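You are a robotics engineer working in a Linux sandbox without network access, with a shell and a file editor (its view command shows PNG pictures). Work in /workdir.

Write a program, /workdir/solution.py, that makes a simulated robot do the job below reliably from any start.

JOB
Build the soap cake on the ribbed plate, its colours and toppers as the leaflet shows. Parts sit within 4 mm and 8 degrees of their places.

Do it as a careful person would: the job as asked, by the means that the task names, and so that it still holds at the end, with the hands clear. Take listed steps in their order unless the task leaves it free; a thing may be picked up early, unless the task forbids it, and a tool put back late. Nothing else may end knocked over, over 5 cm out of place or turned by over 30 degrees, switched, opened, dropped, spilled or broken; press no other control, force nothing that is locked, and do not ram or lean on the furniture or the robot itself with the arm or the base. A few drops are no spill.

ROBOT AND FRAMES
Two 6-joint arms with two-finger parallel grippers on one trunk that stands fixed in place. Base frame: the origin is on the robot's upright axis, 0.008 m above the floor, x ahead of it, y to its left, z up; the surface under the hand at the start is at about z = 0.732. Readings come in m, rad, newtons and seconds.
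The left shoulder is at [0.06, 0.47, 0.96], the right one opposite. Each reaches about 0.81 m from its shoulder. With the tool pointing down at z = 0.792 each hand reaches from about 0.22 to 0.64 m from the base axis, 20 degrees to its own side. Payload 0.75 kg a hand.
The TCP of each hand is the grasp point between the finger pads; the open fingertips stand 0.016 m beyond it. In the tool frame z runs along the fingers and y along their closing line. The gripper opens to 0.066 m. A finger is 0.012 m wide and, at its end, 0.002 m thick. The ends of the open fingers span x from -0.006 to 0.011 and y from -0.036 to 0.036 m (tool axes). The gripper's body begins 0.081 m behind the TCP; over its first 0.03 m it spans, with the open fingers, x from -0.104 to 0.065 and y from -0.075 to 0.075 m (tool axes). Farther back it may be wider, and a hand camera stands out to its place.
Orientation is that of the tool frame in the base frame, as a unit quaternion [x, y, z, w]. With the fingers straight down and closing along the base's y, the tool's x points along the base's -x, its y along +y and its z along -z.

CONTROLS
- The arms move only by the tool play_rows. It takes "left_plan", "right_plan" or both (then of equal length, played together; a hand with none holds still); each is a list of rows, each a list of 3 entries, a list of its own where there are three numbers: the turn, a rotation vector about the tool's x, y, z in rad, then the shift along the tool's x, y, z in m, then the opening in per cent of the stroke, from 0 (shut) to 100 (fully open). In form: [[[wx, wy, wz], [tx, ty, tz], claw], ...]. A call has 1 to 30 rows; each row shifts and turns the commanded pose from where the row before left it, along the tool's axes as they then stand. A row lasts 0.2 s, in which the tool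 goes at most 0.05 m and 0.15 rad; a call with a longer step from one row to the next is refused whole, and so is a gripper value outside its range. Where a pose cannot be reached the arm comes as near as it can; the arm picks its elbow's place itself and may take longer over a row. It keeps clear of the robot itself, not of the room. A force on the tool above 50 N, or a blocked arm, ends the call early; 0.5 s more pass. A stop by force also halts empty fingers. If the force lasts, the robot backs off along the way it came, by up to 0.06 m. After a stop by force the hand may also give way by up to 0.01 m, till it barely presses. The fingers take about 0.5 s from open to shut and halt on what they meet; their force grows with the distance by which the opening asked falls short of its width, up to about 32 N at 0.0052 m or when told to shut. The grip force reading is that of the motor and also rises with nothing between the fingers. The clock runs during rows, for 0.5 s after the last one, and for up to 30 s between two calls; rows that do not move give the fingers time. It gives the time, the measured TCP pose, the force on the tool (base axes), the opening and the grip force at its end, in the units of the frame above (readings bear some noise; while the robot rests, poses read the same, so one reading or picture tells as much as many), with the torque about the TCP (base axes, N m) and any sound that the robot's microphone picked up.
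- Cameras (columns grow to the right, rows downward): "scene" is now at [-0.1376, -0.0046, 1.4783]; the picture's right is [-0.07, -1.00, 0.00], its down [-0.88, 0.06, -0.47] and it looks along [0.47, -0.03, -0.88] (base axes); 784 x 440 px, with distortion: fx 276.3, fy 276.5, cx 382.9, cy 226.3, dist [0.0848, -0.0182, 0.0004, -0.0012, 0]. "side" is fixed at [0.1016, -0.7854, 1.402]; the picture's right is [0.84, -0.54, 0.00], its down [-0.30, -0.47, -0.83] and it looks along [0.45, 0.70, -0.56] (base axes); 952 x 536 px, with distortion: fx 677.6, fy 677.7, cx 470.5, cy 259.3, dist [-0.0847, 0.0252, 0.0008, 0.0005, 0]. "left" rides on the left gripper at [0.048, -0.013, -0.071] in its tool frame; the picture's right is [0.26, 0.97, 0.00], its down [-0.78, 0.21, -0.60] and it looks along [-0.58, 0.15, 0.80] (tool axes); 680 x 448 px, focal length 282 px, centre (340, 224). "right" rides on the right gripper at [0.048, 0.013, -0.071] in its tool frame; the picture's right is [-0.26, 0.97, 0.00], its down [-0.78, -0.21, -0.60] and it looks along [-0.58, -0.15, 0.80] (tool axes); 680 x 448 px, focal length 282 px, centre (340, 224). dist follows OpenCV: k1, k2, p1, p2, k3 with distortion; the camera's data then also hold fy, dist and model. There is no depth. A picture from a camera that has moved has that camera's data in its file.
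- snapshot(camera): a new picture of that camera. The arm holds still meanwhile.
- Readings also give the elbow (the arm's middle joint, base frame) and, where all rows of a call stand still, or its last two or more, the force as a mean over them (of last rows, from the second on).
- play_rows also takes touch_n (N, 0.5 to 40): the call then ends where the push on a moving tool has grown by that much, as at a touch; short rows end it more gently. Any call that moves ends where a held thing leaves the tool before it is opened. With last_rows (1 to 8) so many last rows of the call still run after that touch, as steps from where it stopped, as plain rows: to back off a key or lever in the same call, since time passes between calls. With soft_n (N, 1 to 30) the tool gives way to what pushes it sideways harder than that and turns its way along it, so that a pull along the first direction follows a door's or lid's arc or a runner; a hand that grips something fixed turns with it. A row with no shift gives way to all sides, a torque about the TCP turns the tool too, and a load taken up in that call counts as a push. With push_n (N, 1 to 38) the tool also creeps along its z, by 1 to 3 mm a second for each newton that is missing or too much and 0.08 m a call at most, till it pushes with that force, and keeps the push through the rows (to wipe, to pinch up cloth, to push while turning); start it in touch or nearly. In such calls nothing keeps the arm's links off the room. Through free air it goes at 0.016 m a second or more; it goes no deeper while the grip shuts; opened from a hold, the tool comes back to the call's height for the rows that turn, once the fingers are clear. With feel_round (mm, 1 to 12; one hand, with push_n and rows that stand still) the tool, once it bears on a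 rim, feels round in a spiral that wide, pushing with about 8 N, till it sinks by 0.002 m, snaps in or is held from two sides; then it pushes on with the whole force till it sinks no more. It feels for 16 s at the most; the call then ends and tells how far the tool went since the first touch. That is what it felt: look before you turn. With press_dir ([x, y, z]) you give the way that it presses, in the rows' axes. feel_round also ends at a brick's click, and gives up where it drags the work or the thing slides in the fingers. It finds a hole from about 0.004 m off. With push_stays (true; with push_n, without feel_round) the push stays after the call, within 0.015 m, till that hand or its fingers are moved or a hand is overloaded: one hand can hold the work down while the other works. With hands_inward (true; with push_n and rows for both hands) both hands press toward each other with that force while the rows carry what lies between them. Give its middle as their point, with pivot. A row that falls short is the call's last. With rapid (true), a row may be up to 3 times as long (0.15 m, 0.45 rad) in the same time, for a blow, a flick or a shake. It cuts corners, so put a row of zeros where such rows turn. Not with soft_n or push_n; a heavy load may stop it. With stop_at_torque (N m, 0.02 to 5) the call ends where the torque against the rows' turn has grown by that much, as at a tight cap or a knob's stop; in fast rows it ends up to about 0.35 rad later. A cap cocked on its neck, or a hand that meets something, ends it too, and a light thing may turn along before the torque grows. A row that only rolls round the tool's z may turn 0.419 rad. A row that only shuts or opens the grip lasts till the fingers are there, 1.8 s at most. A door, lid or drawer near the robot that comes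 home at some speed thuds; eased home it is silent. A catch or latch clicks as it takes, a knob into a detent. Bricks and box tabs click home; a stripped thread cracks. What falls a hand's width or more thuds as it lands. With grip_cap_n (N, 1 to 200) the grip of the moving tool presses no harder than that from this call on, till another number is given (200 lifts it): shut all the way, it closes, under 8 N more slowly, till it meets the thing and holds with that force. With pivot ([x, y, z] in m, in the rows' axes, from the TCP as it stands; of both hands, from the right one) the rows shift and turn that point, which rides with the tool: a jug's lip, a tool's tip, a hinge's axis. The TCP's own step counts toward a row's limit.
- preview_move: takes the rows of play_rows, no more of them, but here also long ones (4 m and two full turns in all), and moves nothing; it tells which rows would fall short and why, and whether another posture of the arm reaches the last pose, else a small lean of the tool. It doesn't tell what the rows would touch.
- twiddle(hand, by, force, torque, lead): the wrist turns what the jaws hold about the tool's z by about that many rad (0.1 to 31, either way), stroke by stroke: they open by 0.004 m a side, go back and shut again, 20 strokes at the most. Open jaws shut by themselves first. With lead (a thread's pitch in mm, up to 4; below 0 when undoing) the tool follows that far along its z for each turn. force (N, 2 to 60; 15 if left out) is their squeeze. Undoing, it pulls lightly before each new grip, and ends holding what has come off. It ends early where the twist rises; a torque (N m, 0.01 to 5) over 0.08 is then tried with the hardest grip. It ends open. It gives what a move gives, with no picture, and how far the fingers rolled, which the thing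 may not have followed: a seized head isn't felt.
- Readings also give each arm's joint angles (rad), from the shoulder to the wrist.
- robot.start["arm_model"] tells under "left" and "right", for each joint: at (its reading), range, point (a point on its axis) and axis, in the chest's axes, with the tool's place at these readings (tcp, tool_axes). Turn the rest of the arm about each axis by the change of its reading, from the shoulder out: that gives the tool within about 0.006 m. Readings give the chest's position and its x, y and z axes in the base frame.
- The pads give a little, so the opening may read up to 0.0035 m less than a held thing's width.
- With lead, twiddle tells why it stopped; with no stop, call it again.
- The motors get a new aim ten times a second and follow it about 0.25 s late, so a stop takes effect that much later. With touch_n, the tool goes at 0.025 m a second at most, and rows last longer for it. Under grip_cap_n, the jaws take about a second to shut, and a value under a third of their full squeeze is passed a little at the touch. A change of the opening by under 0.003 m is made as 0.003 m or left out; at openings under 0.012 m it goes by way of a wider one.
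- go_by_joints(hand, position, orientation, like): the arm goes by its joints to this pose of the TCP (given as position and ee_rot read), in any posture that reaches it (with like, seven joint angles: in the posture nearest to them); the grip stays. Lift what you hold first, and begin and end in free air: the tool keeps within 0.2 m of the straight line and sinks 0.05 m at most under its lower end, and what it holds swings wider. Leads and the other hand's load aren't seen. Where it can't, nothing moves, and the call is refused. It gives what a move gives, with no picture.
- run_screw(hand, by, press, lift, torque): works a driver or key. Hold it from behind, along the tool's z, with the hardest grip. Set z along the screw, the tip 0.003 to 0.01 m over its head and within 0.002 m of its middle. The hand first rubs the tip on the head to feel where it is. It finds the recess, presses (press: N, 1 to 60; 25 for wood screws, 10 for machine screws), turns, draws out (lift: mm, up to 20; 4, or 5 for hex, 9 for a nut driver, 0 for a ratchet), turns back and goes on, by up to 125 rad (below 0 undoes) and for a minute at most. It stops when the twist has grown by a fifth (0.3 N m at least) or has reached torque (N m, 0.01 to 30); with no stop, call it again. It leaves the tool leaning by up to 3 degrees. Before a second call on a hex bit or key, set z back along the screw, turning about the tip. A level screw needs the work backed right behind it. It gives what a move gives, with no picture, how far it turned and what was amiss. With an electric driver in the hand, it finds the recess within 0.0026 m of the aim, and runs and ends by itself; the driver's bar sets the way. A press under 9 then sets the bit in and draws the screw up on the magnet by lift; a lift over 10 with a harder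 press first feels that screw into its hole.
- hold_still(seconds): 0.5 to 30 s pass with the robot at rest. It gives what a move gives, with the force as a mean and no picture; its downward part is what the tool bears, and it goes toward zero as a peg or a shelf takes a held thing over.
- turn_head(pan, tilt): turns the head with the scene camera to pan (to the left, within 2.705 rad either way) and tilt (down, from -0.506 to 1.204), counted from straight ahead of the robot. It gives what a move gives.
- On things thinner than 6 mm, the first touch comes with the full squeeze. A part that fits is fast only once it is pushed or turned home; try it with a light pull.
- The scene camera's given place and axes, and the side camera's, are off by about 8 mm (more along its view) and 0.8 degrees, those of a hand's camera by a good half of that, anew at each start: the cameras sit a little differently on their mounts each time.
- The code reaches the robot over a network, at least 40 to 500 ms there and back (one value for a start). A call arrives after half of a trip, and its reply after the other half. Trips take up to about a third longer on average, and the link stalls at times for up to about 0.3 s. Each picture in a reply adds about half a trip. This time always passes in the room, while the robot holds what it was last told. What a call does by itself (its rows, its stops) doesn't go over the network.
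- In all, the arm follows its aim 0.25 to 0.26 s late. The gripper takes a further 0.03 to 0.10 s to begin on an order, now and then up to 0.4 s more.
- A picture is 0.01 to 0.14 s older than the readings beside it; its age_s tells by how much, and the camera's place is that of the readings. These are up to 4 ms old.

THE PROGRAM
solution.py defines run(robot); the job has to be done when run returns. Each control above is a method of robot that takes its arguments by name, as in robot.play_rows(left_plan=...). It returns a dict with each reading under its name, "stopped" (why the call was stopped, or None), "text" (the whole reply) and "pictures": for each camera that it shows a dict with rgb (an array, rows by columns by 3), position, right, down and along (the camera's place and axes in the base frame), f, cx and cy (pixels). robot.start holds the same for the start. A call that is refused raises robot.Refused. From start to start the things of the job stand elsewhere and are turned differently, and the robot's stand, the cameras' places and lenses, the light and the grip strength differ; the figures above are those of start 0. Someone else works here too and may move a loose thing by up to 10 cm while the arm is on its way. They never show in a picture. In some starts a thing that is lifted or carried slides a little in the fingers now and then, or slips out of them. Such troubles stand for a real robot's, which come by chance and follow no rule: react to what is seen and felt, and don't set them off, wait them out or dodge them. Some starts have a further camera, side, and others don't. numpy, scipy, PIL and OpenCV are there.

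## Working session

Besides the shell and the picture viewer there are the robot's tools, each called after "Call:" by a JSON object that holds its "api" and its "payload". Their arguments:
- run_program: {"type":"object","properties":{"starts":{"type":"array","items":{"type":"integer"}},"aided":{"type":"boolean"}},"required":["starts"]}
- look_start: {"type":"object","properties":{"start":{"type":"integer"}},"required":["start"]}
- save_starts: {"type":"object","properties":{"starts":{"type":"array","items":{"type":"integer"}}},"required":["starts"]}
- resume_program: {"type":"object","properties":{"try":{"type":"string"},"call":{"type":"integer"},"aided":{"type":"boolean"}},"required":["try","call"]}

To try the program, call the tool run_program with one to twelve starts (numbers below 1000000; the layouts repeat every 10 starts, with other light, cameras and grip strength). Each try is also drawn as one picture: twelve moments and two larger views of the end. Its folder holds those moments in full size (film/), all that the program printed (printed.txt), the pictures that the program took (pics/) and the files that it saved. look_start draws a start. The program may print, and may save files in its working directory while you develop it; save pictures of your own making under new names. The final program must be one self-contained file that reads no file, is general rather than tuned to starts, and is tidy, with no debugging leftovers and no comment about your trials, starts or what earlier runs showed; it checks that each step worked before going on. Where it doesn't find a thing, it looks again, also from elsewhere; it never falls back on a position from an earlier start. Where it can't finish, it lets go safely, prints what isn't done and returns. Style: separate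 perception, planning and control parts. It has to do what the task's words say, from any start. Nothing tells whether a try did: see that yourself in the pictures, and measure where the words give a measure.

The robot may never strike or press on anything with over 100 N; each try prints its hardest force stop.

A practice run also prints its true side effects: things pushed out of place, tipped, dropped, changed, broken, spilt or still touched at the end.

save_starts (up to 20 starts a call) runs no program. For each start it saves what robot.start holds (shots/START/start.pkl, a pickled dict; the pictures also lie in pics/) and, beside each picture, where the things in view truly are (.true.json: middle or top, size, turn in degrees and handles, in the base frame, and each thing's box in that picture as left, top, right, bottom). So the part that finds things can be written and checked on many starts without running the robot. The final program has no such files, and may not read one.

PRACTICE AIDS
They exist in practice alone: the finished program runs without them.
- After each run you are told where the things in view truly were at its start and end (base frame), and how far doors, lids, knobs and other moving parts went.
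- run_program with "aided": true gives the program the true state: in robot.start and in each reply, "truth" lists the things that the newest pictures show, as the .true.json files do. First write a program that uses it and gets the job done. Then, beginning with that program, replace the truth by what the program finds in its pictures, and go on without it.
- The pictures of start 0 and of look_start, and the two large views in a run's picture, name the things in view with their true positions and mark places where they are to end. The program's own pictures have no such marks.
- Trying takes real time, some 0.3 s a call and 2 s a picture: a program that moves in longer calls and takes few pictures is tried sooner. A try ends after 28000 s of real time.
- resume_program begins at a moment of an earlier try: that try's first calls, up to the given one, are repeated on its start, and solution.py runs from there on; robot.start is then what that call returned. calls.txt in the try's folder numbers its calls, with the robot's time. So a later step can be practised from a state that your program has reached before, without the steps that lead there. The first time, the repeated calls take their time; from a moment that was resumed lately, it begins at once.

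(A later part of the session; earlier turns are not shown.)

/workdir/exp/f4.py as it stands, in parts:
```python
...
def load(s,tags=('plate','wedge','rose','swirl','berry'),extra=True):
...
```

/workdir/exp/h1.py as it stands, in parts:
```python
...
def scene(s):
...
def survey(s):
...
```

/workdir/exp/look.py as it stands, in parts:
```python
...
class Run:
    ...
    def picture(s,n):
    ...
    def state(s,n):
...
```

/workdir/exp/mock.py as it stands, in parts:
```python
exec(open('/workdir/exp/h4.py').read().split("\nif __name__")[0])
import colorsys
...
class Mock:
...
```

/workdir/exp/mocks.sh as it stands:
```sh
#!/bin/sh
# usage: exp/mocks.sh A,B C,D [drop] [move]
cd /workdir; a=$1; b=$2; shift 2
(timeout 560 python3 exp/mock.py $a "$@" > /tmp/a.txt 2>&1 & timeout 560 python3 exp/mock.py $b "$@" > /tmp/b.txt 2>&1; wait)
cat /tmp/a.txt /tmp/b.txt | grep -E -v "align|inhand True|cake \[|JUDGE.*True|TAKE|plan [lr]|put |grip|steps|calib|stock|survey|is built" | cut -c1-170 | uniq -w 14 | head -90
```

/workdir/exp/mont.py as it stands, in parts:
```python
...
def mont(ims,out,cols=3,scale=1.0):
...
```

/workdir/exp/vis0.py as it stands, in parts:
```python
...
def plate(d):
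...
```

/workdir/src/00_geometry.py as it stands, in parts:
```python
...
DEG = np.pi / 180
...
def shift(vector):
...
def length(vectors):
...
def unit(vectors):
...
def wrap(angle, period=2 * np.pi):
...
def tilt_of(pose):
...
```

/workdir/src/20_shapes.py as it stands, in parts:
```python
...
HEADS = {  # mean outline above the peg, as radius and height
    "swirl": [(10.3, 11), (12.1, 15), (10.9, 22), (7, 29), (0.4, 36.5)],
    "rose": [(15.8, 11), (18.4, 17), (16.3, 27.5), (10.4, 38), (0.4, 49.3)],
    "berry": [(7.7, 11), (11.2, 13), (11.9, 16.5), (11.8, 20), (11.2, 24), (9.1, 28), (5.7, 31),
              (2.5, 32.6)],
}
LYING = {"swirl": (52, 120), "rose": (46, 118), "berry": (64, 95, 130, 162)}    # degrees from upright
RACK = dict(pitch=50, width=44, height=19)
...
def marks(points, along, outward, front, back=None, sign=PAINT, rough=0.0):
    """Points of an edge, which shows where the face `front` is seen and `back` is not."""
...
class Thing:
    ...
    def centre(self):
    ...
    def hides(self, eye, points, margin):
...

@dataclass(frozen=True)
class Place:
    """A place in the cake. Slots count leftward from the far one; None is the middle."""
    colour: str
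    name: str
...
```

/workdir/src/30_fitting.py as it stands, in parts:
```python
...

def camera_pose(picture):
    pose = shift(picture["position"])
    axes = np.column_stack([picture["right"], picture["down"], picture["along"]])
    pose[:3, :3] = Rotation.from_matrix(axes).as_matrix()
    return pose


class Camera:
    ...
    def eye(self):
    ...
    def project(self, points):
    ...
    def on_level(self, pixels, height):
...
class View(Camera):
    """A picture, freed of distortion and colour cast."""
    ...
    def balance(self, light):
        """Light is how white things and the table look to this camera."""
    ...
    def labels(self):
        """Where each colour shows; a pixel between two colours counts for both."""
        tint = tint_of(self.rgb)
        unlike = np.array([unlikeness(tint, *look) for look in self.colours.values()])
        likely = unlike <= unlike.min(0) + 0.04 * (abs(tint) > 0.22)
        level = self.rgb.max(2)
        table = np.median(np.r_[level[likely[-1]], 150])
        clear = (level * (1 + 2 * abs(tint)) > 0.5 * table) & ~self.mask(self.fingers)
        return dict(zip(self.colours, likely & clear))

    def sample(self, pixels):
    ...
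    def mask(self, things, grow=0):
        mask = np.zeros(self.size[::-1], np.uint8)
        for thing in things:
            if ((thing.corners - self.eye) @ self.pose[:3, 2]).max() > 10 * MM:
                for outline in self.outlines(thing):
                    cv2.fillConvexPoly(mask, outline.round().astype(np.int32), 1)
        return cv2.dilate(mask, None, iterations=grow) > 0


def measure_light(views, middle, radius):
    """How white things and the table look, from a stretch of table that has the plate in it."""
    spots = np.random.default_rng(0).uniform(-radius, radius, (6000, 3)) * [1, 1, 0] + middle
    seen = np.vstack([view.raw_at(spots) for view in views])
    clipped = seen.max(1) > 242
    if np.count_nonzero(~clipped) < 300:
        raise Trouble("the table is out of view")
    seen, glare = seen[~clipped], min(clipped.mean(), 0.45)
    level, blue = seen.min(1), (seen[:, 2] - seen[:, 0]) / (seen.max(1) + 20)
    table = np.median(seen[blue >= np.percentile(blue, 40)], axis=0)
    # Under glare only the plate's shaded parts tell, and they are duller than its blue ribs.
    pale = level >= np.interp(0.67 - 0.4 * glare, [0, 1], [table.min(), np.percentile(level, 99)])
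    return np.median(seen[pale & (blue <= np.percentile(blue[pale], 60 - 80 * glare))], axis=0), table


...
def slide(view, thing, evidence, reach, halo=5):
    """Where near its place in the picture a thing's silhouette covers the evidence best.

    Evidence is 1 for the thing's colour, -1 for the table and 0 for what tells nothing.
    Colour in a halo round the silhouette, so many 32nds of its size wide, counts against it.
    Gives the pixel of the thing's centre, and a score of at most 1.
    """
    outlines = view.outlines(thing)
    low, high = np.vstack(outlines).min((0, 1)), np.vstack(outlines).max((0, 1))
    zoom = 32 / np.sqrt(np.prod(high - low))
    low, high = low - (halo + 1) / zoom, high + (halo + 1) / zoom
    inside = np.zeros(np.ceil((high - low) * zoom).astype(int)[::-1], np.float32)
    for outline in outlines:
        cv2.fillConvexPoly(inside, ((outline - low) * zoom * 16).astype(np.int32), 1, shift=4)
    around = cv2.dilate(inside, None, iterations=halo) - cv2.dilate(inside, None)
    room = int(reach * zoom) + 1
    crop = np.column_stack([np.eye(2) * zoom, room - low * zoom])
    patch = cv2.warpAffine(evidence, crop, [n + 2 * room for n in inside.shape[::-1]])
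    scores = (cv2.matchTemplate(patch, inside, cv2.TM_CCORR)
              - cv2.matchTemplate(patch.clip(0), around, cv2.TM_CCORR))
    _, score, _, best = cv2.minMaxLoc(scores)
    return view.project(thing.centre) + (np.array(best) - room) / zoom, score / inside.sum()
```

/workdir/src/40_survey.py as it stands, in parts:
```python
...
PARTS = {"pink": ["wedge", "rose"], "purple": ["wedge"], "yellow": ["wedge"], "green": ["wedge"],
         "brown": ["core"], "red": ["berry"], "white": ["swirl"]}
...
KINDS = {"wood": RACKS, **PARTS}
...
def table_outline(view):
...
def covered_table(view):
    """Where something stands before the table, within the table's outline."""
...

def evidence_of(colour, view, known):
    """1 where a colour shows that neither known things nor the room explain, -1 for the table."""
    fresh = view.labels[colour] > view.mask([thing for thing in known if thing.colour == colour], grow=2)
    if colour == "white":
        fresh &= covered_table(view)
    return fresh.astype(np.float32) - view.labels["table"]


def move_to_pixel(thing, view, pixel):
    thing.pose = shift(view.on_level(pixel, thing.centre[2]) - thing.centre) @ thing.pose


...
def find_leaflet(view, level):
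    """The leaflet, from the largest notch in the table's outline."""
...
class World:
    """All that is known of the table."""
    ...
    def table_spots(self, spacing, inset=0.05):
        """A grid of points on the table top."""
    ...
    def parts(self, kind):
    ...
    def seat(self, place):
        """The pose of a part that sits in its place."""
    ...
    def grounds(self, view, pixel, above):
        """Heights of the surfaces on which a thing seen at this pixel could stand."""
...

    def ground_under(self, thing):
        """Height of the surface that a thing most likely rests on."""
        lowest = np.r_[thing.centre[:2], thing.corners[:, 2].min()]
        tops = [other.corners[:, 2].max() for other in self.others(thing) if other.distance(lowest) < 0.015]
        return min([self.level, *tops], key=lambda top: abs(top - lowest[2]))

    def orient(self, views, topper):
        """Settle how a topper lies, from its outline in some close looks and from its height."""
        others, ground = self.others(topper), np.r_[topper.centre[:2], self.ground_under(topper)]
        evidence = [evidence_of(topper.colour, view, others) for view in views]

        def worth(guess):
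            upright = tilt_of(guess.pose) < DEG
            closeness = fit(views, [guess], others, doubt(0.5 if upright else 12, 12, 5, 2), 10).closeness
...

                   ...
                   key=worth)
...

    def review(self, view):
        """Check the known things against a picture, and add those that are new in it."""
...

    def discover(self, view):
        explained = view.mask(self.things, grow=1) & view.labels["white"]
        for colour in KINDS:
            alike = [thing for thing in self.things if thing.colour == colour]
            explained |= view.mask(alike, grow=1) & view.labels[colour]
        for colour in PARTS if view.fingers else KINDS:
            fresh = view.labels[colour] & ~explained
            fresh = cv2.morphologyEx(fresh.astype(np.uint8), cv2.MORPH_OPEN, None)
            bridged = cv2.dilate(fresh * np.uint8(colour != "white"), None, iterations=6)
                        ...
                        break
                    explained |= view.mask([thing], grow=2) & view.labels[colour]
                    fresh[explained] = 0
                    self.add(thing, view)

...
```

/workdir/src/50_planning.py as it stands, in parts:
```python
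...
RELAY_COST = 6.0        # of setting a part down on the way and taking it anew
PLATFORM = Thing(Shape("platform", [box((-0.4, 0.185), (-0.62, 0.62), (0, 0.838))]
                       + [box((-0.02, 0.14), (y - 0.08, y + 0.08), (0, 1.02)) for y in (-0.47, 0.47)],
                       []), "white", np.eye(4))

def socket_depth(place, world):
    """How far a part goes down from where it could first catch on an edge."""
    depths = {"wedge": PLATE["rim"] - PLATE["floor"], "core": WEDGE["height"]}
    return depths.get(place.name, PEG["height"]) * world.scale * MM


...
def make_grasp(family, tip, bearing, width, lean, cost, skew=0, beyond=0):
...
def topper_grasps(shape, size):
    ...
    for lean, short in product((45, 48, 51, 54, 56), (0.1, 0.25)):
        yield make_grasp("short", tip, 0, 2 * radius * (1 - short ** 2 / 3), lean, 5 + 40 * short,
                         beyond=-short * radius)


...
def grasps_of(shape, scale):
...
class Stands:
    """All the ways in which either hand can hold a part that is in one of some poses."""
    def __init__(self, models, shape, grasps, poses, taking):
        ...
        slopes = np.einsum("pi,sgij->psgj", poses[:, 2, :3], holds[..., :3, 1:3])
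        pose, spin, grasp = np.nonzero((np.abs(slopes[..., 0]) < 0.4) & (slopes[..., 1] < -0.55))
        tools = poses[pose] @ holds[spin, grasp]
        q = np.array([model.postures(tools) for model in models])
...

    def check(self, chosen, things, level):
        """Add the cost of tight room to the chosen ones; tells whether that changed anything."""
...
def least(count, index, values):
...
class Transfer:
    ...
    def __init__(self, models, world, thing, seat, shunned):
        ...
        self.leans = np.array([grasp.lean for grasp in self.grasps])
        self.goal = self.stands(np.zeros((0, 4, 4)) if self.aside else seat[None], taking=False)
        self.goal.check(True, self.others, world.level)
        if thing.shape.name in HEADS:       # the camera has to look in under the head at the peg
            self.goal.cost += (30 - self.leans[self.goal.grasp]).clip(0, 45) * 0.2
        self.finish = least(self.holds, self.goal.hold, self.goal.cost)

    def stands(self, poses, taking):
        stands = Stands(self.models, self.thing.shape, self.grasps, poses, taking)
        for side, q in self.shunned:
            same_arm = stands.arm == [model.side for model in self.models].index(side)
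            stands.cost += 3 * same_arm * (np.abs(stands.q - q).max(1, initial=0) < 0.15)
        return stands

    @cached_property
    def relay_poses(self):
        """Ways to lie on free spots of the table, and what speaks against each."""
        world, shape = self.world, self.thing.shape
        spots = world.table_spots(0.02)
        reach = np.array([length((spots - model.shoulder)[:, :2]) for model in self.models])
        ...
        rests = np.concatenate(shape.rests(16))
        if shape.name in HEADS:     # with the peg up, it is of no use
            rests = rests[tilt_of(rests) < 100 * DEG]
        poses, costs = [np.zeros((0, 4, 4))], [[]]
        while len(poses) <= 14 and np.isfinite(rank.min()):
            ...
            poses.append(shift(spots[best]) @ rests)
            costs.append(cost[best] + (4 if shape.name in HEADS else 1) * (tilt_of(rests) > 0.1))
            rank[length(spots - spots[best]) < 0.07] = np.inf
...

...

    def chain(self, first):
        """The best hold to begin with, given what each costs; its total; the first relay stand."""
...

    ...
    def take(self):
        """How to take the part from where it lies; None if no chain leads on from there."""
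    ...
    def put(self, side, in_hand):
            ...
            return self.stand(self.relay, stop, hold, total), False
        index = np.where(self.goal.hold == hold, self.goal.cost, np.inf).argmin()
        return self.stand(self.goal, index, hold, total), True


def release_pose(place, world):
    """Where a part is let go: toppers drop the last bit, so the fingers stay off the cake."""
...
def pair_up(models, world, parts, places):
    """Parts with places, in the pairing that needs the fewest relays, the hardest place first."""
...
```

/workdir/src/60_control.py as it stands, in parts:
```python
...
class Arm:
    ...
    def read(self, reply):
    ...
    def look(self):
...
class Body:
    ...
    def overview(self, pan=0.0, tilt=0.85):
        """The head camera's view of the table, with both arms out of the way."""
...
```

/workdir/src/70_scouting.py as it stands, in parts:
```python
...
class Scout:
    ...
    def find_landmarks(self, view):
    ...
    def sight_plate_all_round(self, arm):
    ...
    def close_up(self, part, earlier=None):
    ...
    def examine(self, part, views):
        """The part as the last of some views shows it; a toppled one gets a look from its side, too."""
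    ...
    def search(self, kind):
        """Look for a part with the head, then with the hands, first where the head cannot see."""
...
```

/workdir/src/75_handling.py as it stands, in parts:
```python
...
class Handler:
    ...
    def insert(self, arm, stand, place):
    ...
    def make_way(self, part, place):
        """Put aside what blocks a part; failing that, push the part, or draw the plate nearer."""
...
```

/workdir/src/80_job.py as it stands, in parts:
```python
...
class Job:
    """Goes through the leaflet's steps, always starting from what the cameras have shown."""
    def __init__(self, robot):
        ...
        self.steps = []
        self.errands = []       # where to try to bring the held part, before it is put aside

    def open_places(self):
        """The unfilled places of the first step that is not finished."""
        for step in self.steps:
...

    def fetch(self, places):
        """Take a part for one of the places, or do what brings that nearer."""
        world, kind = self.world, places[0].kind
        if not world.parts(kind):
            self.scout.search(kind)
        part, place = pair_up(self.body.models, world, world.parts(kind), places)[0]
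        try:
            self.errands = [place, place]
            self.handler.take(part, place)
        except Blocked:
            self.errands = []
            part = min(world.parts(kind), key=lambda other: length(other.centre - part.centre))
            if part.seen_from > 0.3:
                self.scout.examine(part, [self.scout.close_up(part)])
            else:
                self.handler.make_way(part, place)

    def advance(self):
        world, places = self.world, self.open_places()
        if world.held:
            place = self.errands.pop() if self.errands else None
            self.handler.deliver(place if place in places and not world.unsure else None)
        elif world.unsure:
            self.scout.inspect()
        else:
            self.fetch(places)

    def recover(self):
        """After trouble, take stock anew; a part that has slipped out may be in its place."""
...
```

```bash
cd /workdir && python3 - <<'E'
import json,glob,numpy as np
R=[]
for d in glob.glob('shots/*'):
    s=int(d.split('/')[1]); T=json.load(open(glob.glob(d+'/pics/*scene.true.json')[0]))['things']
    r=lambda t:min(np.hypot(t['centre'][0]-.06,t['centre'][1]-y) for y in(.47,-.47))
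    F=sorted(T[1:],key=lambda t:-r(t))[:2]
    R.append((s%10,s,T[0]['centre'],T[0]['yaw'],[(t['name'].split()[-1],round(float(r(t)),3)) for t in F]))
for x in sorted(R): print(*x)
E
```

```text
0 0 [0.512, -0.065, 0.739] -89.0 [('berry', 0.695), ('wedge', 0.637)]
0 10 [0.512, -0.065, 0.739] -89.0 [('berry', 0.695), ('wedge', 0.638)]
0 20 [0.512, -0.065, 0.739] -89.0 [('berry', 0.695), ('wedge', 0.638)]
0 1000 [0.512, -0.065, 0.739] -89.0 [('berry', 0.695), ('wedge', 0.638)]
1 1 [0.518, -0.013, 0.749] 100.0 [('berry', 0.71), ('swirl', 0.7)]
1 11 [0.518, -0.013, 0.749] 100.0 [('berry', 0.71), ('swirl', 0.7)]
1 21 [0.518, -0.013, 0.749] 100.0 [('berry', 0.71), ('swirl', 0.7)]
1 2001 [0.518, -0.013, 0.749] 100.0 [('berry', 0.71), ('swirl', 0.7)]
2 2 [0.512, -0.019, 0.753] -87.0 [('swirl', 0.727), ('swirl', 0.677)]
2 12 [0.512, -0.019, 0.753] -87.0 [('swirl', 0.727), ('swirl', 0.677)]
2 22 [0.512, -0.018, 0.753] -87.0 [('swirl', 0.727), ('swirl', 0.677)]
2 3002 [0.512, -0.019, 0.753] -87.0 [('swirl', 0.727), ('swirl', 0.677)]
3 3 [0.49, -0.091, 0.749] -95.0 [('swirl', 0.676), ('wedge', 0.653)]
3 13 [0.49, -0.091, 0.749] -95.0 [('swirl', 0.676), ('wedge', 0.653)]
3 23 [0.49, -0.091, 0.749] -95.0 [('swirl', 0.676), ('wedge', 0.653)]
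3 4003 [0.49, -0.091, 0.749] -95.0 [('swirl', 0.676), ('wedge', 0.653)]
4 4 [0.503, -0.104, 0.742] -96.0 [('wedge', 0.692), ('wedge', 0.677)]
4 14 [0.503, -0.104, 0.742] -96.0 [('wedge', 0.692), ('wedge', 0.677)]
4 24 [0.503, -0.104, 0.742] -96.0 [('wedge', 0.692), ('wedge', 0.677)]
4 50004 [0.503, -0.104, 0.742] -96.0 [('wedge', 0.692), ('wedge', 0.677)]
5 5 [0.498, -0.034, 0.746] -89.0 [('swirl', 0.713), ('swirl', 0.706)]
5 15 [0.498, -0.034, 0.746] -89.0 [('swirl', 0.713), ('swirl', 0.706)]
5 25 [0.498, -0.034, 0.746] -89.0 [('swirl', 0.713), ('swirl', 0.706)]
5 60005 [0.498, -0.034, 0.746] -89.0 [('swirl', 0.713), ('swirl', 0.706)]
6 6 [0.53, 0.179, 0.751] -95.0 [('berry', 0.689), ('berry', 0.675)]
6 16 [0.53, 0.179, 0.751] -95.0 [('berry', 0.689), ('berry', 0.675)]
6 26 [0.53, 0.179, 0.751] -95.0 [('berry', 0.689), ('berry', 0.675)]
6 70006 [0.53, 0.179, 0.751] -95.0 [('berry', 0.689), ('berry', 0.675)]
7 7 [0.438, 0.024, 0.74] 95.0 [('wedge', 0.712), ('wedge', 0.708)]
7 17 [0.438, 0.024, 0.74] 95.0 [('wedge', 0.712), ('wedge', 0.708)]
7 27 [0.438, 0.024, 0.74] 95.0 [('wedge', 0.712), ('wedge', 0.708)]
7 800007 [0.438, 0.024, 0.74] 95.0 [('wedge', 0.712), ('wedge', 0.708)]
8 8 [0.517, 0.042, 0.749] -88.0 [('wedge', 0.66), ('swirl', 0.612)]
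8 18 [0.517, 0.042, 0.749] -88.0 [('wedge', 0.66), ('swirl', 0.612)]
8 28 [0.517, 0.042, 0.749] -88.0 [('wedge', 0.66), ('swirl', 0.612)]
8 900008 [0.517, 0.042, 0.749] -88.0 [('wedge', 0.66), ('swirl', 0.612)]
9 9 [0.489, -0.014, 0.754] -84.0 [('wedge', 0.736), ('swirl', 0.691)]
9 19 [0.489, -0.014, 0.754] -84.0 [('wedge', 0.736), ('swirl', 0.691)]
9 29 [0.489, -0.014, 0.754] -84.0 [('wedge', 0.736), ('swirl', 0.691)]
9 999999 [0.489, -0.014, 0.754] -84.0 [('wedge', 0.736), ('swirl', 0.691)]
```

```bash
cd /workdir && python3 - <<'E'
import sys; sys.path.insert(0,'/workdir/exp'); from ed import *
sub('20','LYING = {"swirl": (52, 120), "rose": (46, 118), "berry": (64, 95, 130, 162)}    # degrees from upright',
 'LYING = {"swirl": (78, 116), "rose": (45, 116), "berry": (64, 95, 130, 162)}    # degrees from upright')
sub('50','''        if shape.name in HEADS:     # with the peg up, it is of no use
            rests = rests[tilt_of(rests) < 100 * DEG]
''','''        tilts = tilt_of(rests) / DEG
        unsteady = {"swirl": np.where(tilts < 90, 12, 4), "rose": 4, "berry": np.where(tilts < 90, 4, 8)}
''','''cost[best] + (4 if shape.name in HEADS else 1) * (tilt_of(rests) > 0.1))''','''cost[best] + unsteady.get(shape.name, 1) * (tilts > 1))''',
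'''        pose, spin, grasp = np.nonzero((np.abs(slopes[..., 0]) < 0.4) & (slopes[..., 1] < -0.55))
''','''        steep = slopes[..., 1] < (-0.55 if taking or shape.period else -0.3)
        pose, spin, grasp = np.nonzero(steep & (np.abs(slopes[..., 0]) < 0.4))
''',
'''        self.goal = self.stands(np.zeros((0, 4, 4)) if self.aside else seat[None], taking=False)
        self.goal.check(True, self.others, world.level)
        if thing.shape.name in HEADS:       # the camera has to look in under the head at the peg
            self.goal.cost += (30 - self.leans[self.goal.grasp]).clip(0, 45) * 0.2
        self.finish = least(self.holds, self.goal.hold, self.goal.cost)
''','''        self.goal = self.stands(np.zeros((0, 4, 4)) if self.aside else seat[None], taking=False)
        self.goal.check(True, self.others, world.level)
        if thing.shape.name in HEADS:       # the camera has to look in under the head at the peg
            self.goal.cost += (30 - self.leans[self.goal.grasp]).clip(0, 45) * 0.2
            self.tipping, self.slanting = self.misfits({}), self.misfits({10: 2, 20: 5, 30: 11})
        else:
            self.tipping, self.slanting = self.misfits({10: 2.5, 20: 5}), self.misfits({})
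        self.finish = (least(self.holds, self.goal.hold, self.goal.cost) + self.slanting).min(1)

    def misfits(self, costs):
        """Cost of holding a part one way and letting it go as if held so many degrees otherwise."""
        families = [grasp.family for grasp in self.grasps]
        family = np.array([families.index(each) for each in families])
        apart = np.abs(wrap(self.leans - self.leans[:, None], 360))
        table = np.select([apart == angle for angle in (0, *costs)], [0, *costs.values()], np.inf)
        alike = np.kron(np.eye(len(self.models)), family == family[:, None]) > 0
        return np.where(alike, np.tile(table, (len(self.models),) * 2), np.inf)
''',
'''        index = np.where(self.goal.hold == hold, self.goal.cost, np.inf).argmin()
''','''        index = (self.goal.cost + self.slanting[hold, self.goal.hold]).argmin()
''',
'''make_grasp("short", tip,''','''make_grasp(f"{short} short", tip,''',
'''def release_pose(place, world):''','''def taking_cost(models, world, part):
    stands = Stands(models, part.shape, grasps_of(part.shape, world.scale), part.pose[None], taking=True)
    stands.check(stands.cost < 15, [thing for thing in world.things if thing.kind != part.kind
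                                    or thing in world.cake], world.level)
    return stands.cost.min(initial=30)


def stages(world, steps):
    """The table as it is, and as it will be after each of the steps that are still to do."""
    yield world
    for step in steps:
        added = {place: Thing(world.shapes[place.name], place.colour, world.seat(place))
                 for place in step if place not in world.built}
        if added:
            world = copy(world)
            world.built = {**world.built, **added}
            world.loose = [thing for thing in world.loose if thing.kind != step[0].kind]
            yield world


def parts_to_rescue(models, world, steps):
    """The parts for later steps that the growing cake may cut off, and that are best fetched now."""
    tables = list(stages(world, steps))
    for part in tables[1].loose:
        turn_over = next((n for n, table in enumerate(tables) if part not in table.loose), 0)
        away = min((part.centre - model.shoulder for model in models), key=length) * [1, 1, 0]
        if turn_over and length(away) > 0.64:
            unsure = part.seen_from > 0.3
            probe = replace(part, pose=shift(unit(away) * (0.015 if unsure else 0.003)) @ part.pose)
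            last = taking_cost(models, tables[turn_over], probe)
            if last > 9:
                now, *later = (taking_cost(models, table, probe) for table in tables[:turn_over])
                if unsure or now < min(last - 5, *later) + 0.5:
                    yield part


def release_pose(place, world):''')
cut('50','''    @cached_property
    def tipping''','    def chain')
cut('80','    def fetch(self','    def advance','''    def fetch(self, places):
        """Take a part for one of the places, or do what brings that nearer."""
        world, kind = self.world, places[0].kind
        if not world.parts(kind):
            self.scout.search(kind)
        part, place = pair_up(self.body.models, world, world.parts(kind), places)[0]
        try:
            self.errands = [place, place]
            self.handler.take(part, place)
        except Blocked:
            part = min(world.parts(kind), key=lambda other: length(other.centre - part.centre))
            self.errands, examined, self.examined = [], self.examined, None
            if part is examined:
                self.handler.make_way(part, place)
            else:
                self.examined = self.scout.examine(part, [self.scout.close_up(part)])

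    def rescue(self, part):
        """Take a part early, to put it where it stays within reach."""
        self.rescues[part.kind] += 1
        self.errands = []
        if part.seen_from > 0.3:
            self.scout.examine(part, [self.scout.close_up(part)])
        else:
            self.handler.take(part, None)

''')
sub('80','''        else:
            self.fetch(places)
''','''        else:
            for part in parts_to_rescue(self.body.models, world, self.steps):
                if self.rescues[part.kind] < 5:
                    return self.rescue(part)
            self.fetch(places)
''','''before it is put aside
''','''before it is put aside
        self.examined = None    # the blocked part, once a close look has made sure how it lies
        self.rescues = Counter()
''')
sub('40','''            fresh = view.labels[colour] & ~explained
''','''            fresh = view.labels[colour] & ~explained & (colour != "white" or covered_table(view))
''')
E
cat exp/h4.py | head -30; timeout 200 python3 - <<'E'
import sys; sys.argv=['x']
exec(open('/workdir/exp/mock.py').read().split("\nif __name__")[0])
r=Mock(14); J=Job(r); v=J.body.overview(); print(v.light, J.scout.find_landmarks(v))
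for arm in J.body.arms.values():
    S=list(J.scout.sight_plate_all_round(arm)); print(arm.light,[s is not None for s in S])
E
```

```text
exec(open('/workdir/exp/h1.py').read().split("\nif __name__")[0])
st=pickle.load(open('shots/0/start.pkl','rb'))
M=[ArmModel(s,st) for s in('left','right')]
col=['yellow','green','pink','purple']*2
STEPS=[[Place(c,'wedge',k) for k in range(8) if col[k]==c] for c in('pink','purple','yellow','green')]+[[Place('brown','core',None)],[Place('white','swirl',k) for k in(0,2,4,6)],[Place('red','berry',k) for k in(1,3,5,7)],[Place('pink','rose',None)]]
def sd(s): return '%s f%s/%d l%d c%.1f tilt%d'%(s.side[0],s.grasp.family[0],s.grasp.family[2],s.grasp.lean,s.cost,180-tilt_of(s.tool)/DEG)
if __name__=='__main__':
 for s in map(int,sys.argv[1:]):
    w,v,T,ok=survey(s); d=shift(np.r_[T[0]['centre'][:2],T[0]['foot_top_z'][0]]-w.plate.pose[:3,3])
    for t in w.things: t.pose=d@t.pose
    w.level=w.plate.pose[2,3]; n=0; t0=time.time()
    for step in STEPS:
        while True:
            places=[p for p in step if p not in w.built and (p.name not in HEADS or any(o.slot==p.slot for o in w.built))]; parts=[t for t in w.loose if t.kind==step[0].kind]
            if not places or not parts: break
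            part,place=pair_up(M,w,parts,places)[0]; line=f'{s} {place.name}{place.slot} t{tilt_of(part.pose)/DEG:.0f} {part.centre[:2].round(2)}: '; hard=False
            for k in range(5):
                tr=Transfer(M,w,part,release_pose(place,w),[]); a=tr.take()
                if a is None: S,c=tr.ways_to_take(part); line+='NO WAY start %d %.1f room %.1f goal %d %.1f'%(len(S.cost),c.min(),spare_room(S.tool,S.opening,w.others(part),w.level).max(initial=-1)*1e3,len(tr.goal.cost),tr.finish.min()); hard=True; break
                ih=inv(a.tool)@part.pose; b,fin=tr.put(a.side,ih); line+=sd(a)+' -> '+(sd(b) if b else 'None')+'; '; n+=1; hard|=a.cost>12
                if fin or not b: break
                part.pose=b.tool@ih
                if tilt_of(part.pose)>.01 or 1:
                    P=tr.relay_poses[0]; part.pose=P[np.argmin(np.abs((P-part.pose)[:,:,(0 if part.shape.period else 2):]*[1,1,1,10][(0 if part.shape.period else 2):]).sum((1,2)))]
            if hard: print(line)
            w.forget(part); part.pose=w.seat(place); w.built[place]=part
    print(s,'picks',n,'built',len(w.built),round(time.time()-t0))
[[224. 224. 224.]
 [118. 151. 168.]] True
(array([224., 224., 224.]), array([224., 224., 224.])) [True, False, False, False, False, False, False, False, False, False]
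(array([224., 224., 224.]), array([118., 151., 168.])) [True, True, True, True, True, True, True, True, True, True]
```

```bash
cd /workdir && python3 - <<'E'
import sys; sys.path.insert(0,'/workdir/exp'); from ed import *
sub('30','table = np.median(seen[blue >= np.percentile(blue, 40)], axis=0)','table = np.median(seen[np.argsort(blue)[len(blue) // 2:]], axis=0)')
p=cut('50','PLATFORM = Thing(','\n\ndef socket_depth')
sub('20','''@dataclass(frozen=True)
class Place:''','# The robot\'s own deck, with the feet of the arms.\n'+p+'''

@dataclass(frozen=True)
class Place:''')
cut('40','def evidence_of(','def move_to_pixel')
sub('40','''        evidence = [evidence_of(topper.colour, view, others) for view in views]
''','''        evidence = [self.unexplained(view, topper.colour, others) - 1.0 * view.labels["table"] for view in views]
''','''    def ground_under(self''','''    def unexplained(self, view, colour, known):
        """Where a colour shows that neither the known things nor the room account for."""
        if colour != "white":
            return view.labels[colour] > view.mask([thing for thing in known if thing.colour == colour], grow=1)
        spots = self.table_spots(0.02, inset=0)
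        spots = np.vstack([spots, spots - 0.08 * X])
        spots = spots[((spots - view.eye) @ view.pose[:3, 2] > 0.01) & ~PLATFORM.hides(view.eye, spots, 0)]
        table = np.zeros(view.size[::-1], np.uint8)
        if len(spots):
            cv2.fillConvexPoly(table, cv2.convexHull(view.project(spots).astype(np.int32)), 1)
        return view.labels[colour] & (table > view.mask(known, grow=1))

    def ground_under(self''')
cut('40','    def discover(self','            fresh = cv2.morphologyEx(fresh','''    def discover(self, view):
        for colour in PARTS if view.fingers else KINDS:
            fresh = self.unexplained(view, colour, self.things)
            for other in KINDS.keys() - {colour, "white"}:
                fresh &= self.unexplained(view, other, self.things) | ~view.labels[other]
''')
sub('40','''                    explained |= view.mask([thing], grow=2) & view.labels[colour]
                    fresh[explained] = 0
''','''                    fresh[view.mask([thing], grow=2)] = 0
''')
sub('30','patch = cv2.warpAffine(evidence, crop,','patch = cv2.warpAffine(np.asarray(evidence, np.float32), crop,\n                          ')
sub('40','''[self.unexplained(view, topper.colour, others) - 1.0 * view.labels["table"] for view in views]''','''[np.float32(self.unexplained(view, topper.colour, others)) - view.labels["table"]
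                    for view in views]''')
sub('30','patch = cv2.warpAffine(np.asarray(evidence, np.float32), crop,\n                          ','patch = cv2.warpAffine(evidence, crop,')
E
sed -i "s/s.grasp.family\[2\]/s.grasp.skew/" exp/h4.py; cat exp/h1.py
```

```text
exec(open('/workdir/exp/f8.py').read().split("if __name__")[0])
def scene(s):
    if s in (0,3,7):
        f=f'exp/scene{s}.pkl'
        if not os.path.exists(f): pickle.dump([l for l in pickle.load(open(f'runs/007_start{s}/log.pkl','rb')) if l['tag']=='scene'][0],open(f,'wb'))
    else: f=f'runs/009_start{s}/scene.pkl'
    return pickle.load(open(f,'rb'))
def survey(s):
    sc=scene(s); v=View(sc['scene'],camera_pose(sc['scene'])); v.balance(measure_light([v],WORK_MIDDLE,.22)); w=World()
    w.leaflet=find_leaflet(v,w.level); ok=w.find_cake(v,25); w.rescale(stand_on(w.plate,v.eye,w.level)); w.table=v.on_level(table_outline(v),w.level); w.review(v)
    return w,v,sc['truth'],ok
if __name__=='__main__':
  ims=[]
  for s in range(10):
    t0=time.time(); w,v,T,ok=survey(s)
    print(s,ok,round(w.scale,3),round(T[0]['size'][0]/.196,3),w.plate.pose[:3,3],T[0]['centre'],dict(Counter(t.shape.name for t in w.loose)),round(time.time()-t0,1),w.leaflet is not None)
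    ims.append(show(v,w)[120:720,160:1420])
  mont(ims[:6],'view/a.png',2,.75); mont(ims[6:],'view/b.png',2,.75)
```

```bash
cd /workdir && python3 - <<'E'
import sys; sys.path.insert(0,'/workdir/exp'); from ed import *
cut('40','    def unexplained(self','    def ground_under','''    def explained(self, view, known):
        """Where the colour in a picture is that of a known thing, or the white of the room."""
        spots = self.table_spots(0.02, inset=0)
        spots = np.vstack([spots, spots - 0.08 * X])
        spots = spots[((spots - view.eye) @ view.pose[:3, 2] > 0.01) & ~PLATFORM.hides(view.eye, spots, 0)]
        room = np.ones(view.size[::-1], np.uint8)
        if len(spots):
            cv2.fillConvexPoly(room, cv2.convexHull(view.project(spots).astype(np.int32)), 0)
        explained = (view.mask(known, grow=1) | (room > 0)) & view.labels["white"]
        for colour in KINDS:
            alike = [thing for thing in known if thing.colour == colour]
            explained |= view.mask(alike, grow=1) & view.labels[colour]
        return explained

''')
cut('40','    def discover(self','            fresh = cv2.morphologyEx(fresh','''    def discover(self, view):
        explained = self.explained(view, self.things)
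        for colour in PARTS if view.fingers else KINDS:
            fresh = view.labels[colour] & ~explained
''')
sub('40','''                    fresh[view.mask([thing], grow=2)] = 0
''','''                    explained |= view.mask([thing], grow=2) & view.labels[colour]
                    fresh[explained] = 0
''','''[np.float32(self.unexplained(view, topper.colour, others)) - view.labels["table"]
                    for view in views]''','''[np.float32(view.labels[topper.colour] & ~self.explained(view, others))
                    - view.labels["table"] for view in views]''')
E
cat > exp/k6.py <<'E'
import sys; a=sys.argv; sys.argv=a[:1]
exec(open('/workdir/exp/look.py').read().split("\nif __name")[0])
# fresh stock from logged head views
for name in a[1:]:
    R=Run(name); N=[n for n,m in R.marks.items() if m['tool'] is None][1:]
    for n in sorted(set(N[:1]+N[len(N)//2:][:1]+N[-1:])):
        v,w=R.state(n); v=View(R.picture(n),v.pose); v.balance(measure_light([v],w.plate.centre,.26)); w.leaflet=find_leaflet(v,w.level); w.table=v.on_level(table_outline(v),w.level); w.loose=[]; t0=time.time(); w.review(v)
        print(name,n,dict(Counter(t.shape.name for t in w.things if t.shape.name not in('plate','leaflet'))),[(t.shape.name,t.centre[:2].round(2).tolist(),int(tilt_of(t.pose)/DEG)) for t in w.loose if tilt_of(t.pose)>.3],round(time.time()-t0,1))
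E
python3 exp/k6.py 12:10 12:12 12:14 12:17 12:19 13:9 | cut -c1-230 & python3 exp/h1.py | cut -d'{' -f2 > /tmp/a.txt; wait; cat /tmp/a.txt
```

```text
12:10 68 {'rack of 5': 1, 'rack of 4': 1, 'rose': 2, 'wedge': 7, 'core': 1, 'berry': 4, 'swirl': 4} [] 2.5
12:10 93 {'rack of 5': 1, 'rack of 4': 1, 'rose': 2, 'wedge': 7, 'core': 1, 'berry': 4, 'swirl': 4} [] 2.6
12:10 130 {'wedge': 7, 'rack of 5': 1, 'rack of 4': 1, 'rose': 2, 'core': 1, 'berry': 4, 'swirl': 4} [] 2.4
12:12 68 {'rack of 5': 1, 'rack of 4': 1, 'wedge': 8, 'rose': 1, 'core': 1, 'berry': 4, 'swirl': 4} [] 2.8
12:12 1086 {'wedge': 8, 'core': 1, 'swirl': 4, 'berry': 4, 'rack of 5': 1, 'rack of 4': 1} [] 0.3
12:12 1150 {'wedge': 8, 'core': 1, 'swirl': 4, 'berry': 4, 'rack of 5': 1, 'rack of 4': 1} [] 0.2
12:14 71 {'rack of 5': 1, 'rack of 4': 1, 'wedge': 8, 'rose': 1, 'core': 1, 'berry': 4, 'swirl': 4} [] 2.6
12:14 524 {'wedge': 8, 'rack of 5': 1, 'rack of 4': 1, 'rose': 1, 'core': 1, 'berry': 4, 'swirl': 4} [] 1.5
12:14 651 {'wedge': 8, 'rack of 5': 1, 'rack of 4': 1, 'rose': 1, 'core': 1, 'berry': 4, 'swirl': 4} [] 1.5
12:17 69 {'rack of 5': 1, 'rack of 4': 1, 'wedge': 8, 'rose': 1, 'core': 1, 'berry': 3, 'swirl': 4} [] 2.5
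12:17 745 {'wedge': 8, 'core': 1, 'swirl': 4, 'berry': 3, 'rack of 5': 1, 'rack of 4': 1, 'rose': 1} [] 0.4
12:17 851 {'wedge': 8, 'core': 1, 'swirl': 4, 'berry': 3, 'rack of 5': 1, 'rack of 4': 1, 'rose': 1} [] 0.4
12:19 71 {'rack of 5': 1, 'rack of 4': 1, 'wedge': 8, 'rose': 1, 'core': 1, 'berry': 3, 'swirl': 4} [('berry', [0.63, -0.27], 128)] 2.5
13:9 75 {'rack of 5': 1, 'rack of 4': 1, 'wedge': 8, 'rose': 1, 'core': 1, 'berry': 4, 'swirl': 4} [] 2.7
13:9 87 {'rack of 5': 1, 'rack of 4': 1, 'wedge': 8, 'rose': 1, 'core': 1, 'berry': 4, 'swirl': 4} [] 2.6
13:9 306 {'rack of 5': 1, 'rack of 4': 1, 'wedge': 8, 'rose': 1, 'core': 1, 'berry': 4, 'swirl': 3} [] 2.6
'rack of 5': 1, 'rack of 4': 1, 'wedge': 7, 'rose': 2, 'core': 1, 'berry': 2, 'swirl': 4} 2.4 True
'rack of 5': 1, 'rack of 4': 1, 'wedge': 8, 'rose': 1, 'core': 1, 'berry': 2, 'swirl': 4} 2.5 True
'rack of 5': 1, 'rack of 4': 1, 'wedge': 8, 'rose': 1, 'core': 1, 'berry': 4, 'swirl': 4} 2.8 True
'rack of 5': 1, 'rack of 4': 1, 'wedge': 8, 'rose': 1, 'core': 1, 'berry': 4, 'swirl': 4} 2.8 True
'rack of 5': 1, 'rack of 4': 1, 'wedge': 8, 'rose': 1, 'core': 1, 'berry': 4, 'swirl': 4} 2.8 True
'rack of 5': 1, 'rack of 4': 1, 'wedge': 8, 'rose': 1, 'core': 1, 'berry': 4, 'swirl': 4} 2.9 True
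'rack of 5': 1, 'rack of 4': 1, 'wedge': 8, 'rose': 1, 'core': 1, 'berry': 3, 'swirl': 4} 2.7 True
'rack of 5': 1, 'rack of 4': 1, 'wedge': 8, 'rose': 1, 'core': 1, 'berry': 4, 'swirl': 4} 2.7 True
'rack of 5': 1, 'rack of 4': 1, 'wedge': 8, 'rose': 1, 'core': 1, 'berry': 4, 'swirl': 4} 2.8 True
'rack of 5': 1, 'rack of 4': 1, 'wedge': 8, 'rose': 1, 'core': 1, 'berry': 4, 'swirl': 4} 2.7 True
```

```bash
cd /workdir && grep -h stock runs/012_*/printed.txt | cut -c1-120; cat > exp/k7.py <<'E'
import sys; a=sys.argv; sys.argv=a[:1]
exec(open('/workdir/exp/look.py').read().split("\nif __name")[0]); exec(open('/workdir/exp/h1.py').read().split("\nif __name")[0].split('\n',1)[1])
_r=World.recognise; _s=World.settle; L=[]; ims=[]
def settle(s,v,t,r): x=_s(s,v,t,r); L.append('%d:%d/%d'%(tilt_of(t.pose)/DEG,x.count,x.shown)); return x
def rec(s,v,c,p,e):
    L.clear(); r=_r(s,v,c,p,e)
    if c in('red','white') and r is None and len(p)<400 and s.grounds(v,p.mean(0),.015):
        print('  ',c,len(p),v.on_level(p.mean(0),s.level+.015)[:2],L); k=lambda im:cv2.resize(cv2.getRectSubPix(im,(40,40),tuple(map(float,p.mean(0).round()+.5))),(200,200),interpolation=cv2.INTER_NEAREST)
        ims.extend([k(v.rgb.astype(np.uint8)[:,:,::-1].copy()),k(np.dstack([e*127+127]*3).astype(np.uint8))])
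    return r
World.recognise=rec; World.settle=settle
for name,n in (('12:17',69),('12:19',71),('13:9',306)):
    print(name); R=Run(name); v,w=R.state(n); v=View(R.picture(n),v.pose); v.balance(measure_light([v],w.plate.centre,.26)); w.leaflet=find_leaflet(v,w.level); w.table=v.on_level(table_outline(v),w.level); w.loose=[]; w.review(v)
for s in(0,1,6): print(s); survey(s)
mont(ims[:24],'view/a.png',6,1)
E
python3 exp/k7.py
```

```text
[68] stock {'rack of 5': 1, 'rack of 4': 1, 'rose': 2, 'wedge': 7, 'core': 1, 'berry': 4, 'swirl': 4}
[68] stock {'rack of 5': 1, 'rack of 4': 1, 'wedge': 8, 'rose': 1, 'core': 1, 'berry': 4, 'swirl': 4}
[71] stock {'rack of 5': 1, 'rack of 4': 1, 'wedge': 8, 'rose': 1, 'core': 1, 'berry': 4, 'swirl': 4}
[69] stock {'rack of 5': 1, 'rack of 4': 1, 'wedge': 8, 'rose': 1, 'core': 1, 'berry': 3, 'swirl': 4}
[71] stock {'rack of 5': 1, 'rack of 4': 1, 'wedge': 8, 'rose': 1, 'core': 1, 'berry': 2, 'swirl': 4}
12:17
   red 15 [ 0.655 -0.392] []
12:19
   red 15 [0.586 0.457] []
13:9
0
   red 12 [ 0.625 -0.166] []
   red 9 [0.666 0.17 ] []
   white 9 [ 0.476 -0.199] []
1
   red 16 [0.569 0.247] []
   red 9 [ 0.782 -0.329] []
   white 128 [0.463 0.629] []
   white 30 [0.572 0.638] []
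   white 16 [0.615 0.642] []
6
   red 15 [0.721 0.216] []
```

View /workdir/view/a.png

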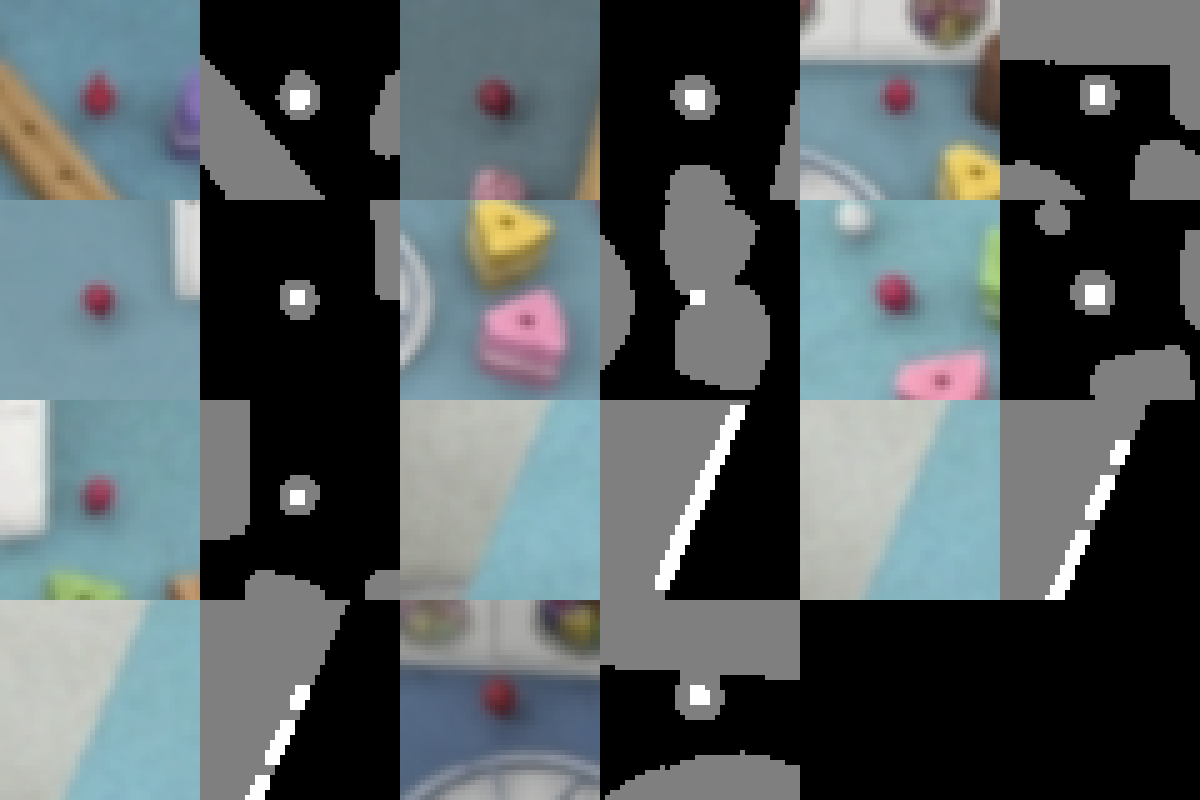

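```bash
cd /workdir && python3 - <<'E'
import sys; sys.path.insert(0,'/workdir/exp'); from ed import *
sub('30','''        return dict(zip(self.colours, likely & clear))
''','''        labels = dict(zip(self.colours, likely & clear))
        fringe = grown(labels["table"], 2) & ~labels["table"]       # where blur turns red to pink
        labels["red"] |= grown(labels["red"], 1) & fringe
        return labels
''','''def camera_pose(picture):''','''def grown(mask, pixels):
    return cv2.dilate(mask.astype(np.uint8), None, iterations=pixels) > 0


def camera_pose(picture):''','return cv2.dilate(mask, None, iterations=grow) > 0','return grown(mask, grow)')
sub('40','spots = self.table_spots(0.02, inset=0)','spots = self.table_spots(0.02, inset=0.01)')
E
python3 exp/k6.py 12:10 12:14 12:17 12:19 | cut -c1-230 & python3 exp/h1.py | cut -d'{' -f2 | cut -c33- > /tmp/a.txt; wait; cat /tmp/a.txt; exp/mocks.sh 14,12 7,6 2>&1 | head -40; grep -E "skew-?[1-9]" /tmp/a.txt | cut -c1-120
```

```text
12:10 68 {'rack of 5': 1, 'rack of 4': 1, 'rose': 2, 'wedge': 7, 'core': 1, 'berry': 4, 'swirl': 4} [] 2.4
12:10 93 {'rack of 5': 1, 'rack of 4': 1, 'rose': 2, 'wedge': 7, 'core': 1, 'berry': 4, 'swirl': 4} [] 2.4
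12:10 130 {'wedge': 7, 'rack of 5': 1, 'rack of 4': 1, 'rose': 2, 'core': 1, 'berry': 4, 'swirl': 4} [] 2.2
12:14 71 {'rack of 5': 1, 'rack of 4': 1, 'wedge': 8, 'rose': 1, 'core': 1, 'berry': 4, 'swirl': 4} [] 2.5
12:14 524 {'wedge': 8, 'rack of 5': 1, 'rack of 4': 1, 'rose': 1, 'core': 1, 'berry': 4, 'swirl': 4} [] 1.3
12:14 651 {'wedge': 8, 'rack of 5': 1, 'rack of 4': 1, 'rose': 1, 'core': 1, 'berry': 4, 'swirl': 4} [] 1.3
12:17 69 {'rack of 5': 1, 'rack of 4': 1, 'wedge': 8, 'rose': 1, 'core': 1, 'berry': 4, 'swirl': 4} [] 2.7
12:17 745 {'wedge': 8, 'core': 1, 'swirl': 4, 'berry': 4, 'rack of 5': 1, 'rack of 4': 1, 'rose': 1} [] 0.5
12:17 851 {'wedge': 8, 'core': 1, 'swirl': 4, 'berry': 4, 'rack of 5': 1, 'rack of 4': 1, 'rose': 1} [] 0.5
12:19 71 {'rack of 5': 1, 'rack of 4': 1, 'wedge': 8, 'rose': 1, 'core': 1, 'berry': 4, 'swirl': 4} [] 2.4
'wedge': 7, 'rose': 2, 'core': 1, 'berry': 4, 'swirl': 4} 2.7 True
'wedge': 8, 'rose': 1, 'core': 1, 'berry': 4, 'swirl': 4} 2.6 True
'wedge': 8, 'rose': 1, 'core': 1, 'berry': 4, 'swirl': 4} 2.6 True
'wedge': 8, 'rose': 1, 'core': 1, 'berry': 4, 'swirl': 4} 2.6 True
'wedge': 8, 'rose': 1, 'core': 1, 'berry': 4, 'swirl': 4} 2.6 True
'wedge': 8, 'rose': 1, 'core': 1, 'berry': 4, 'swirl': 4} 3.1 True
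'wedge': 8, 'rose': 1, 'core': 1, 'berry': 4, 'swirl': 4} 2.8 True
'wedge': 8, 'rose': 1, 'core': 1, 'berry': 4, 'swirl': 4} 2.7 True
'wedge': 8, 'rose': 1, 'core': 1, 'berry': 4, 'swirl': 4} 2.8 True
'wedge': 8, 'rose': 1, 'core': 1, 'berry': 4, 'swirl': 4} 2.7 True
[667] cpu 105
== start 14 seated 18 calls 668 snaps 202 110
[403]     inhand False [-0. -0. -0. -0.  0.  0.] sup 0.38 13
Looking again: the swirl is not in the fingers as it was.
[684] cpu 115
== start 12 seated 18 calls 685 snaps 198 119
[645] cpu 102
== start 7 seated 18 calls 646 snaps 182 106
   ** fell ('pink', 'rose') [0.511 0.315 0.768] 0.0
[682]   JUDGE rose None False [ 0.   0.2  0.  -2.3  0.4 -0.2] sup 0.21 38
[685]   JUDGE rose None False [-1.2 -0.5  0.  -0.1 -0.2 -0.2] sup 0.28 40
[690]   JUDGE rose None False [ 0.1 -0.   0.   2.4 -0.6 -1. ] sup 0.24 29
[695]   JUDGE rose None False [-0.8 -0.1  0.   0.4 -1.   0.6] sup 0.28 40
[729]   JUDGE wedge 3 False [ 5.3 -0.   0.   0.2  4.5  2.2] sup 0.97 61
[737] cpu 122
== start 6 seated 18 calls 738 snaps 222 127
```

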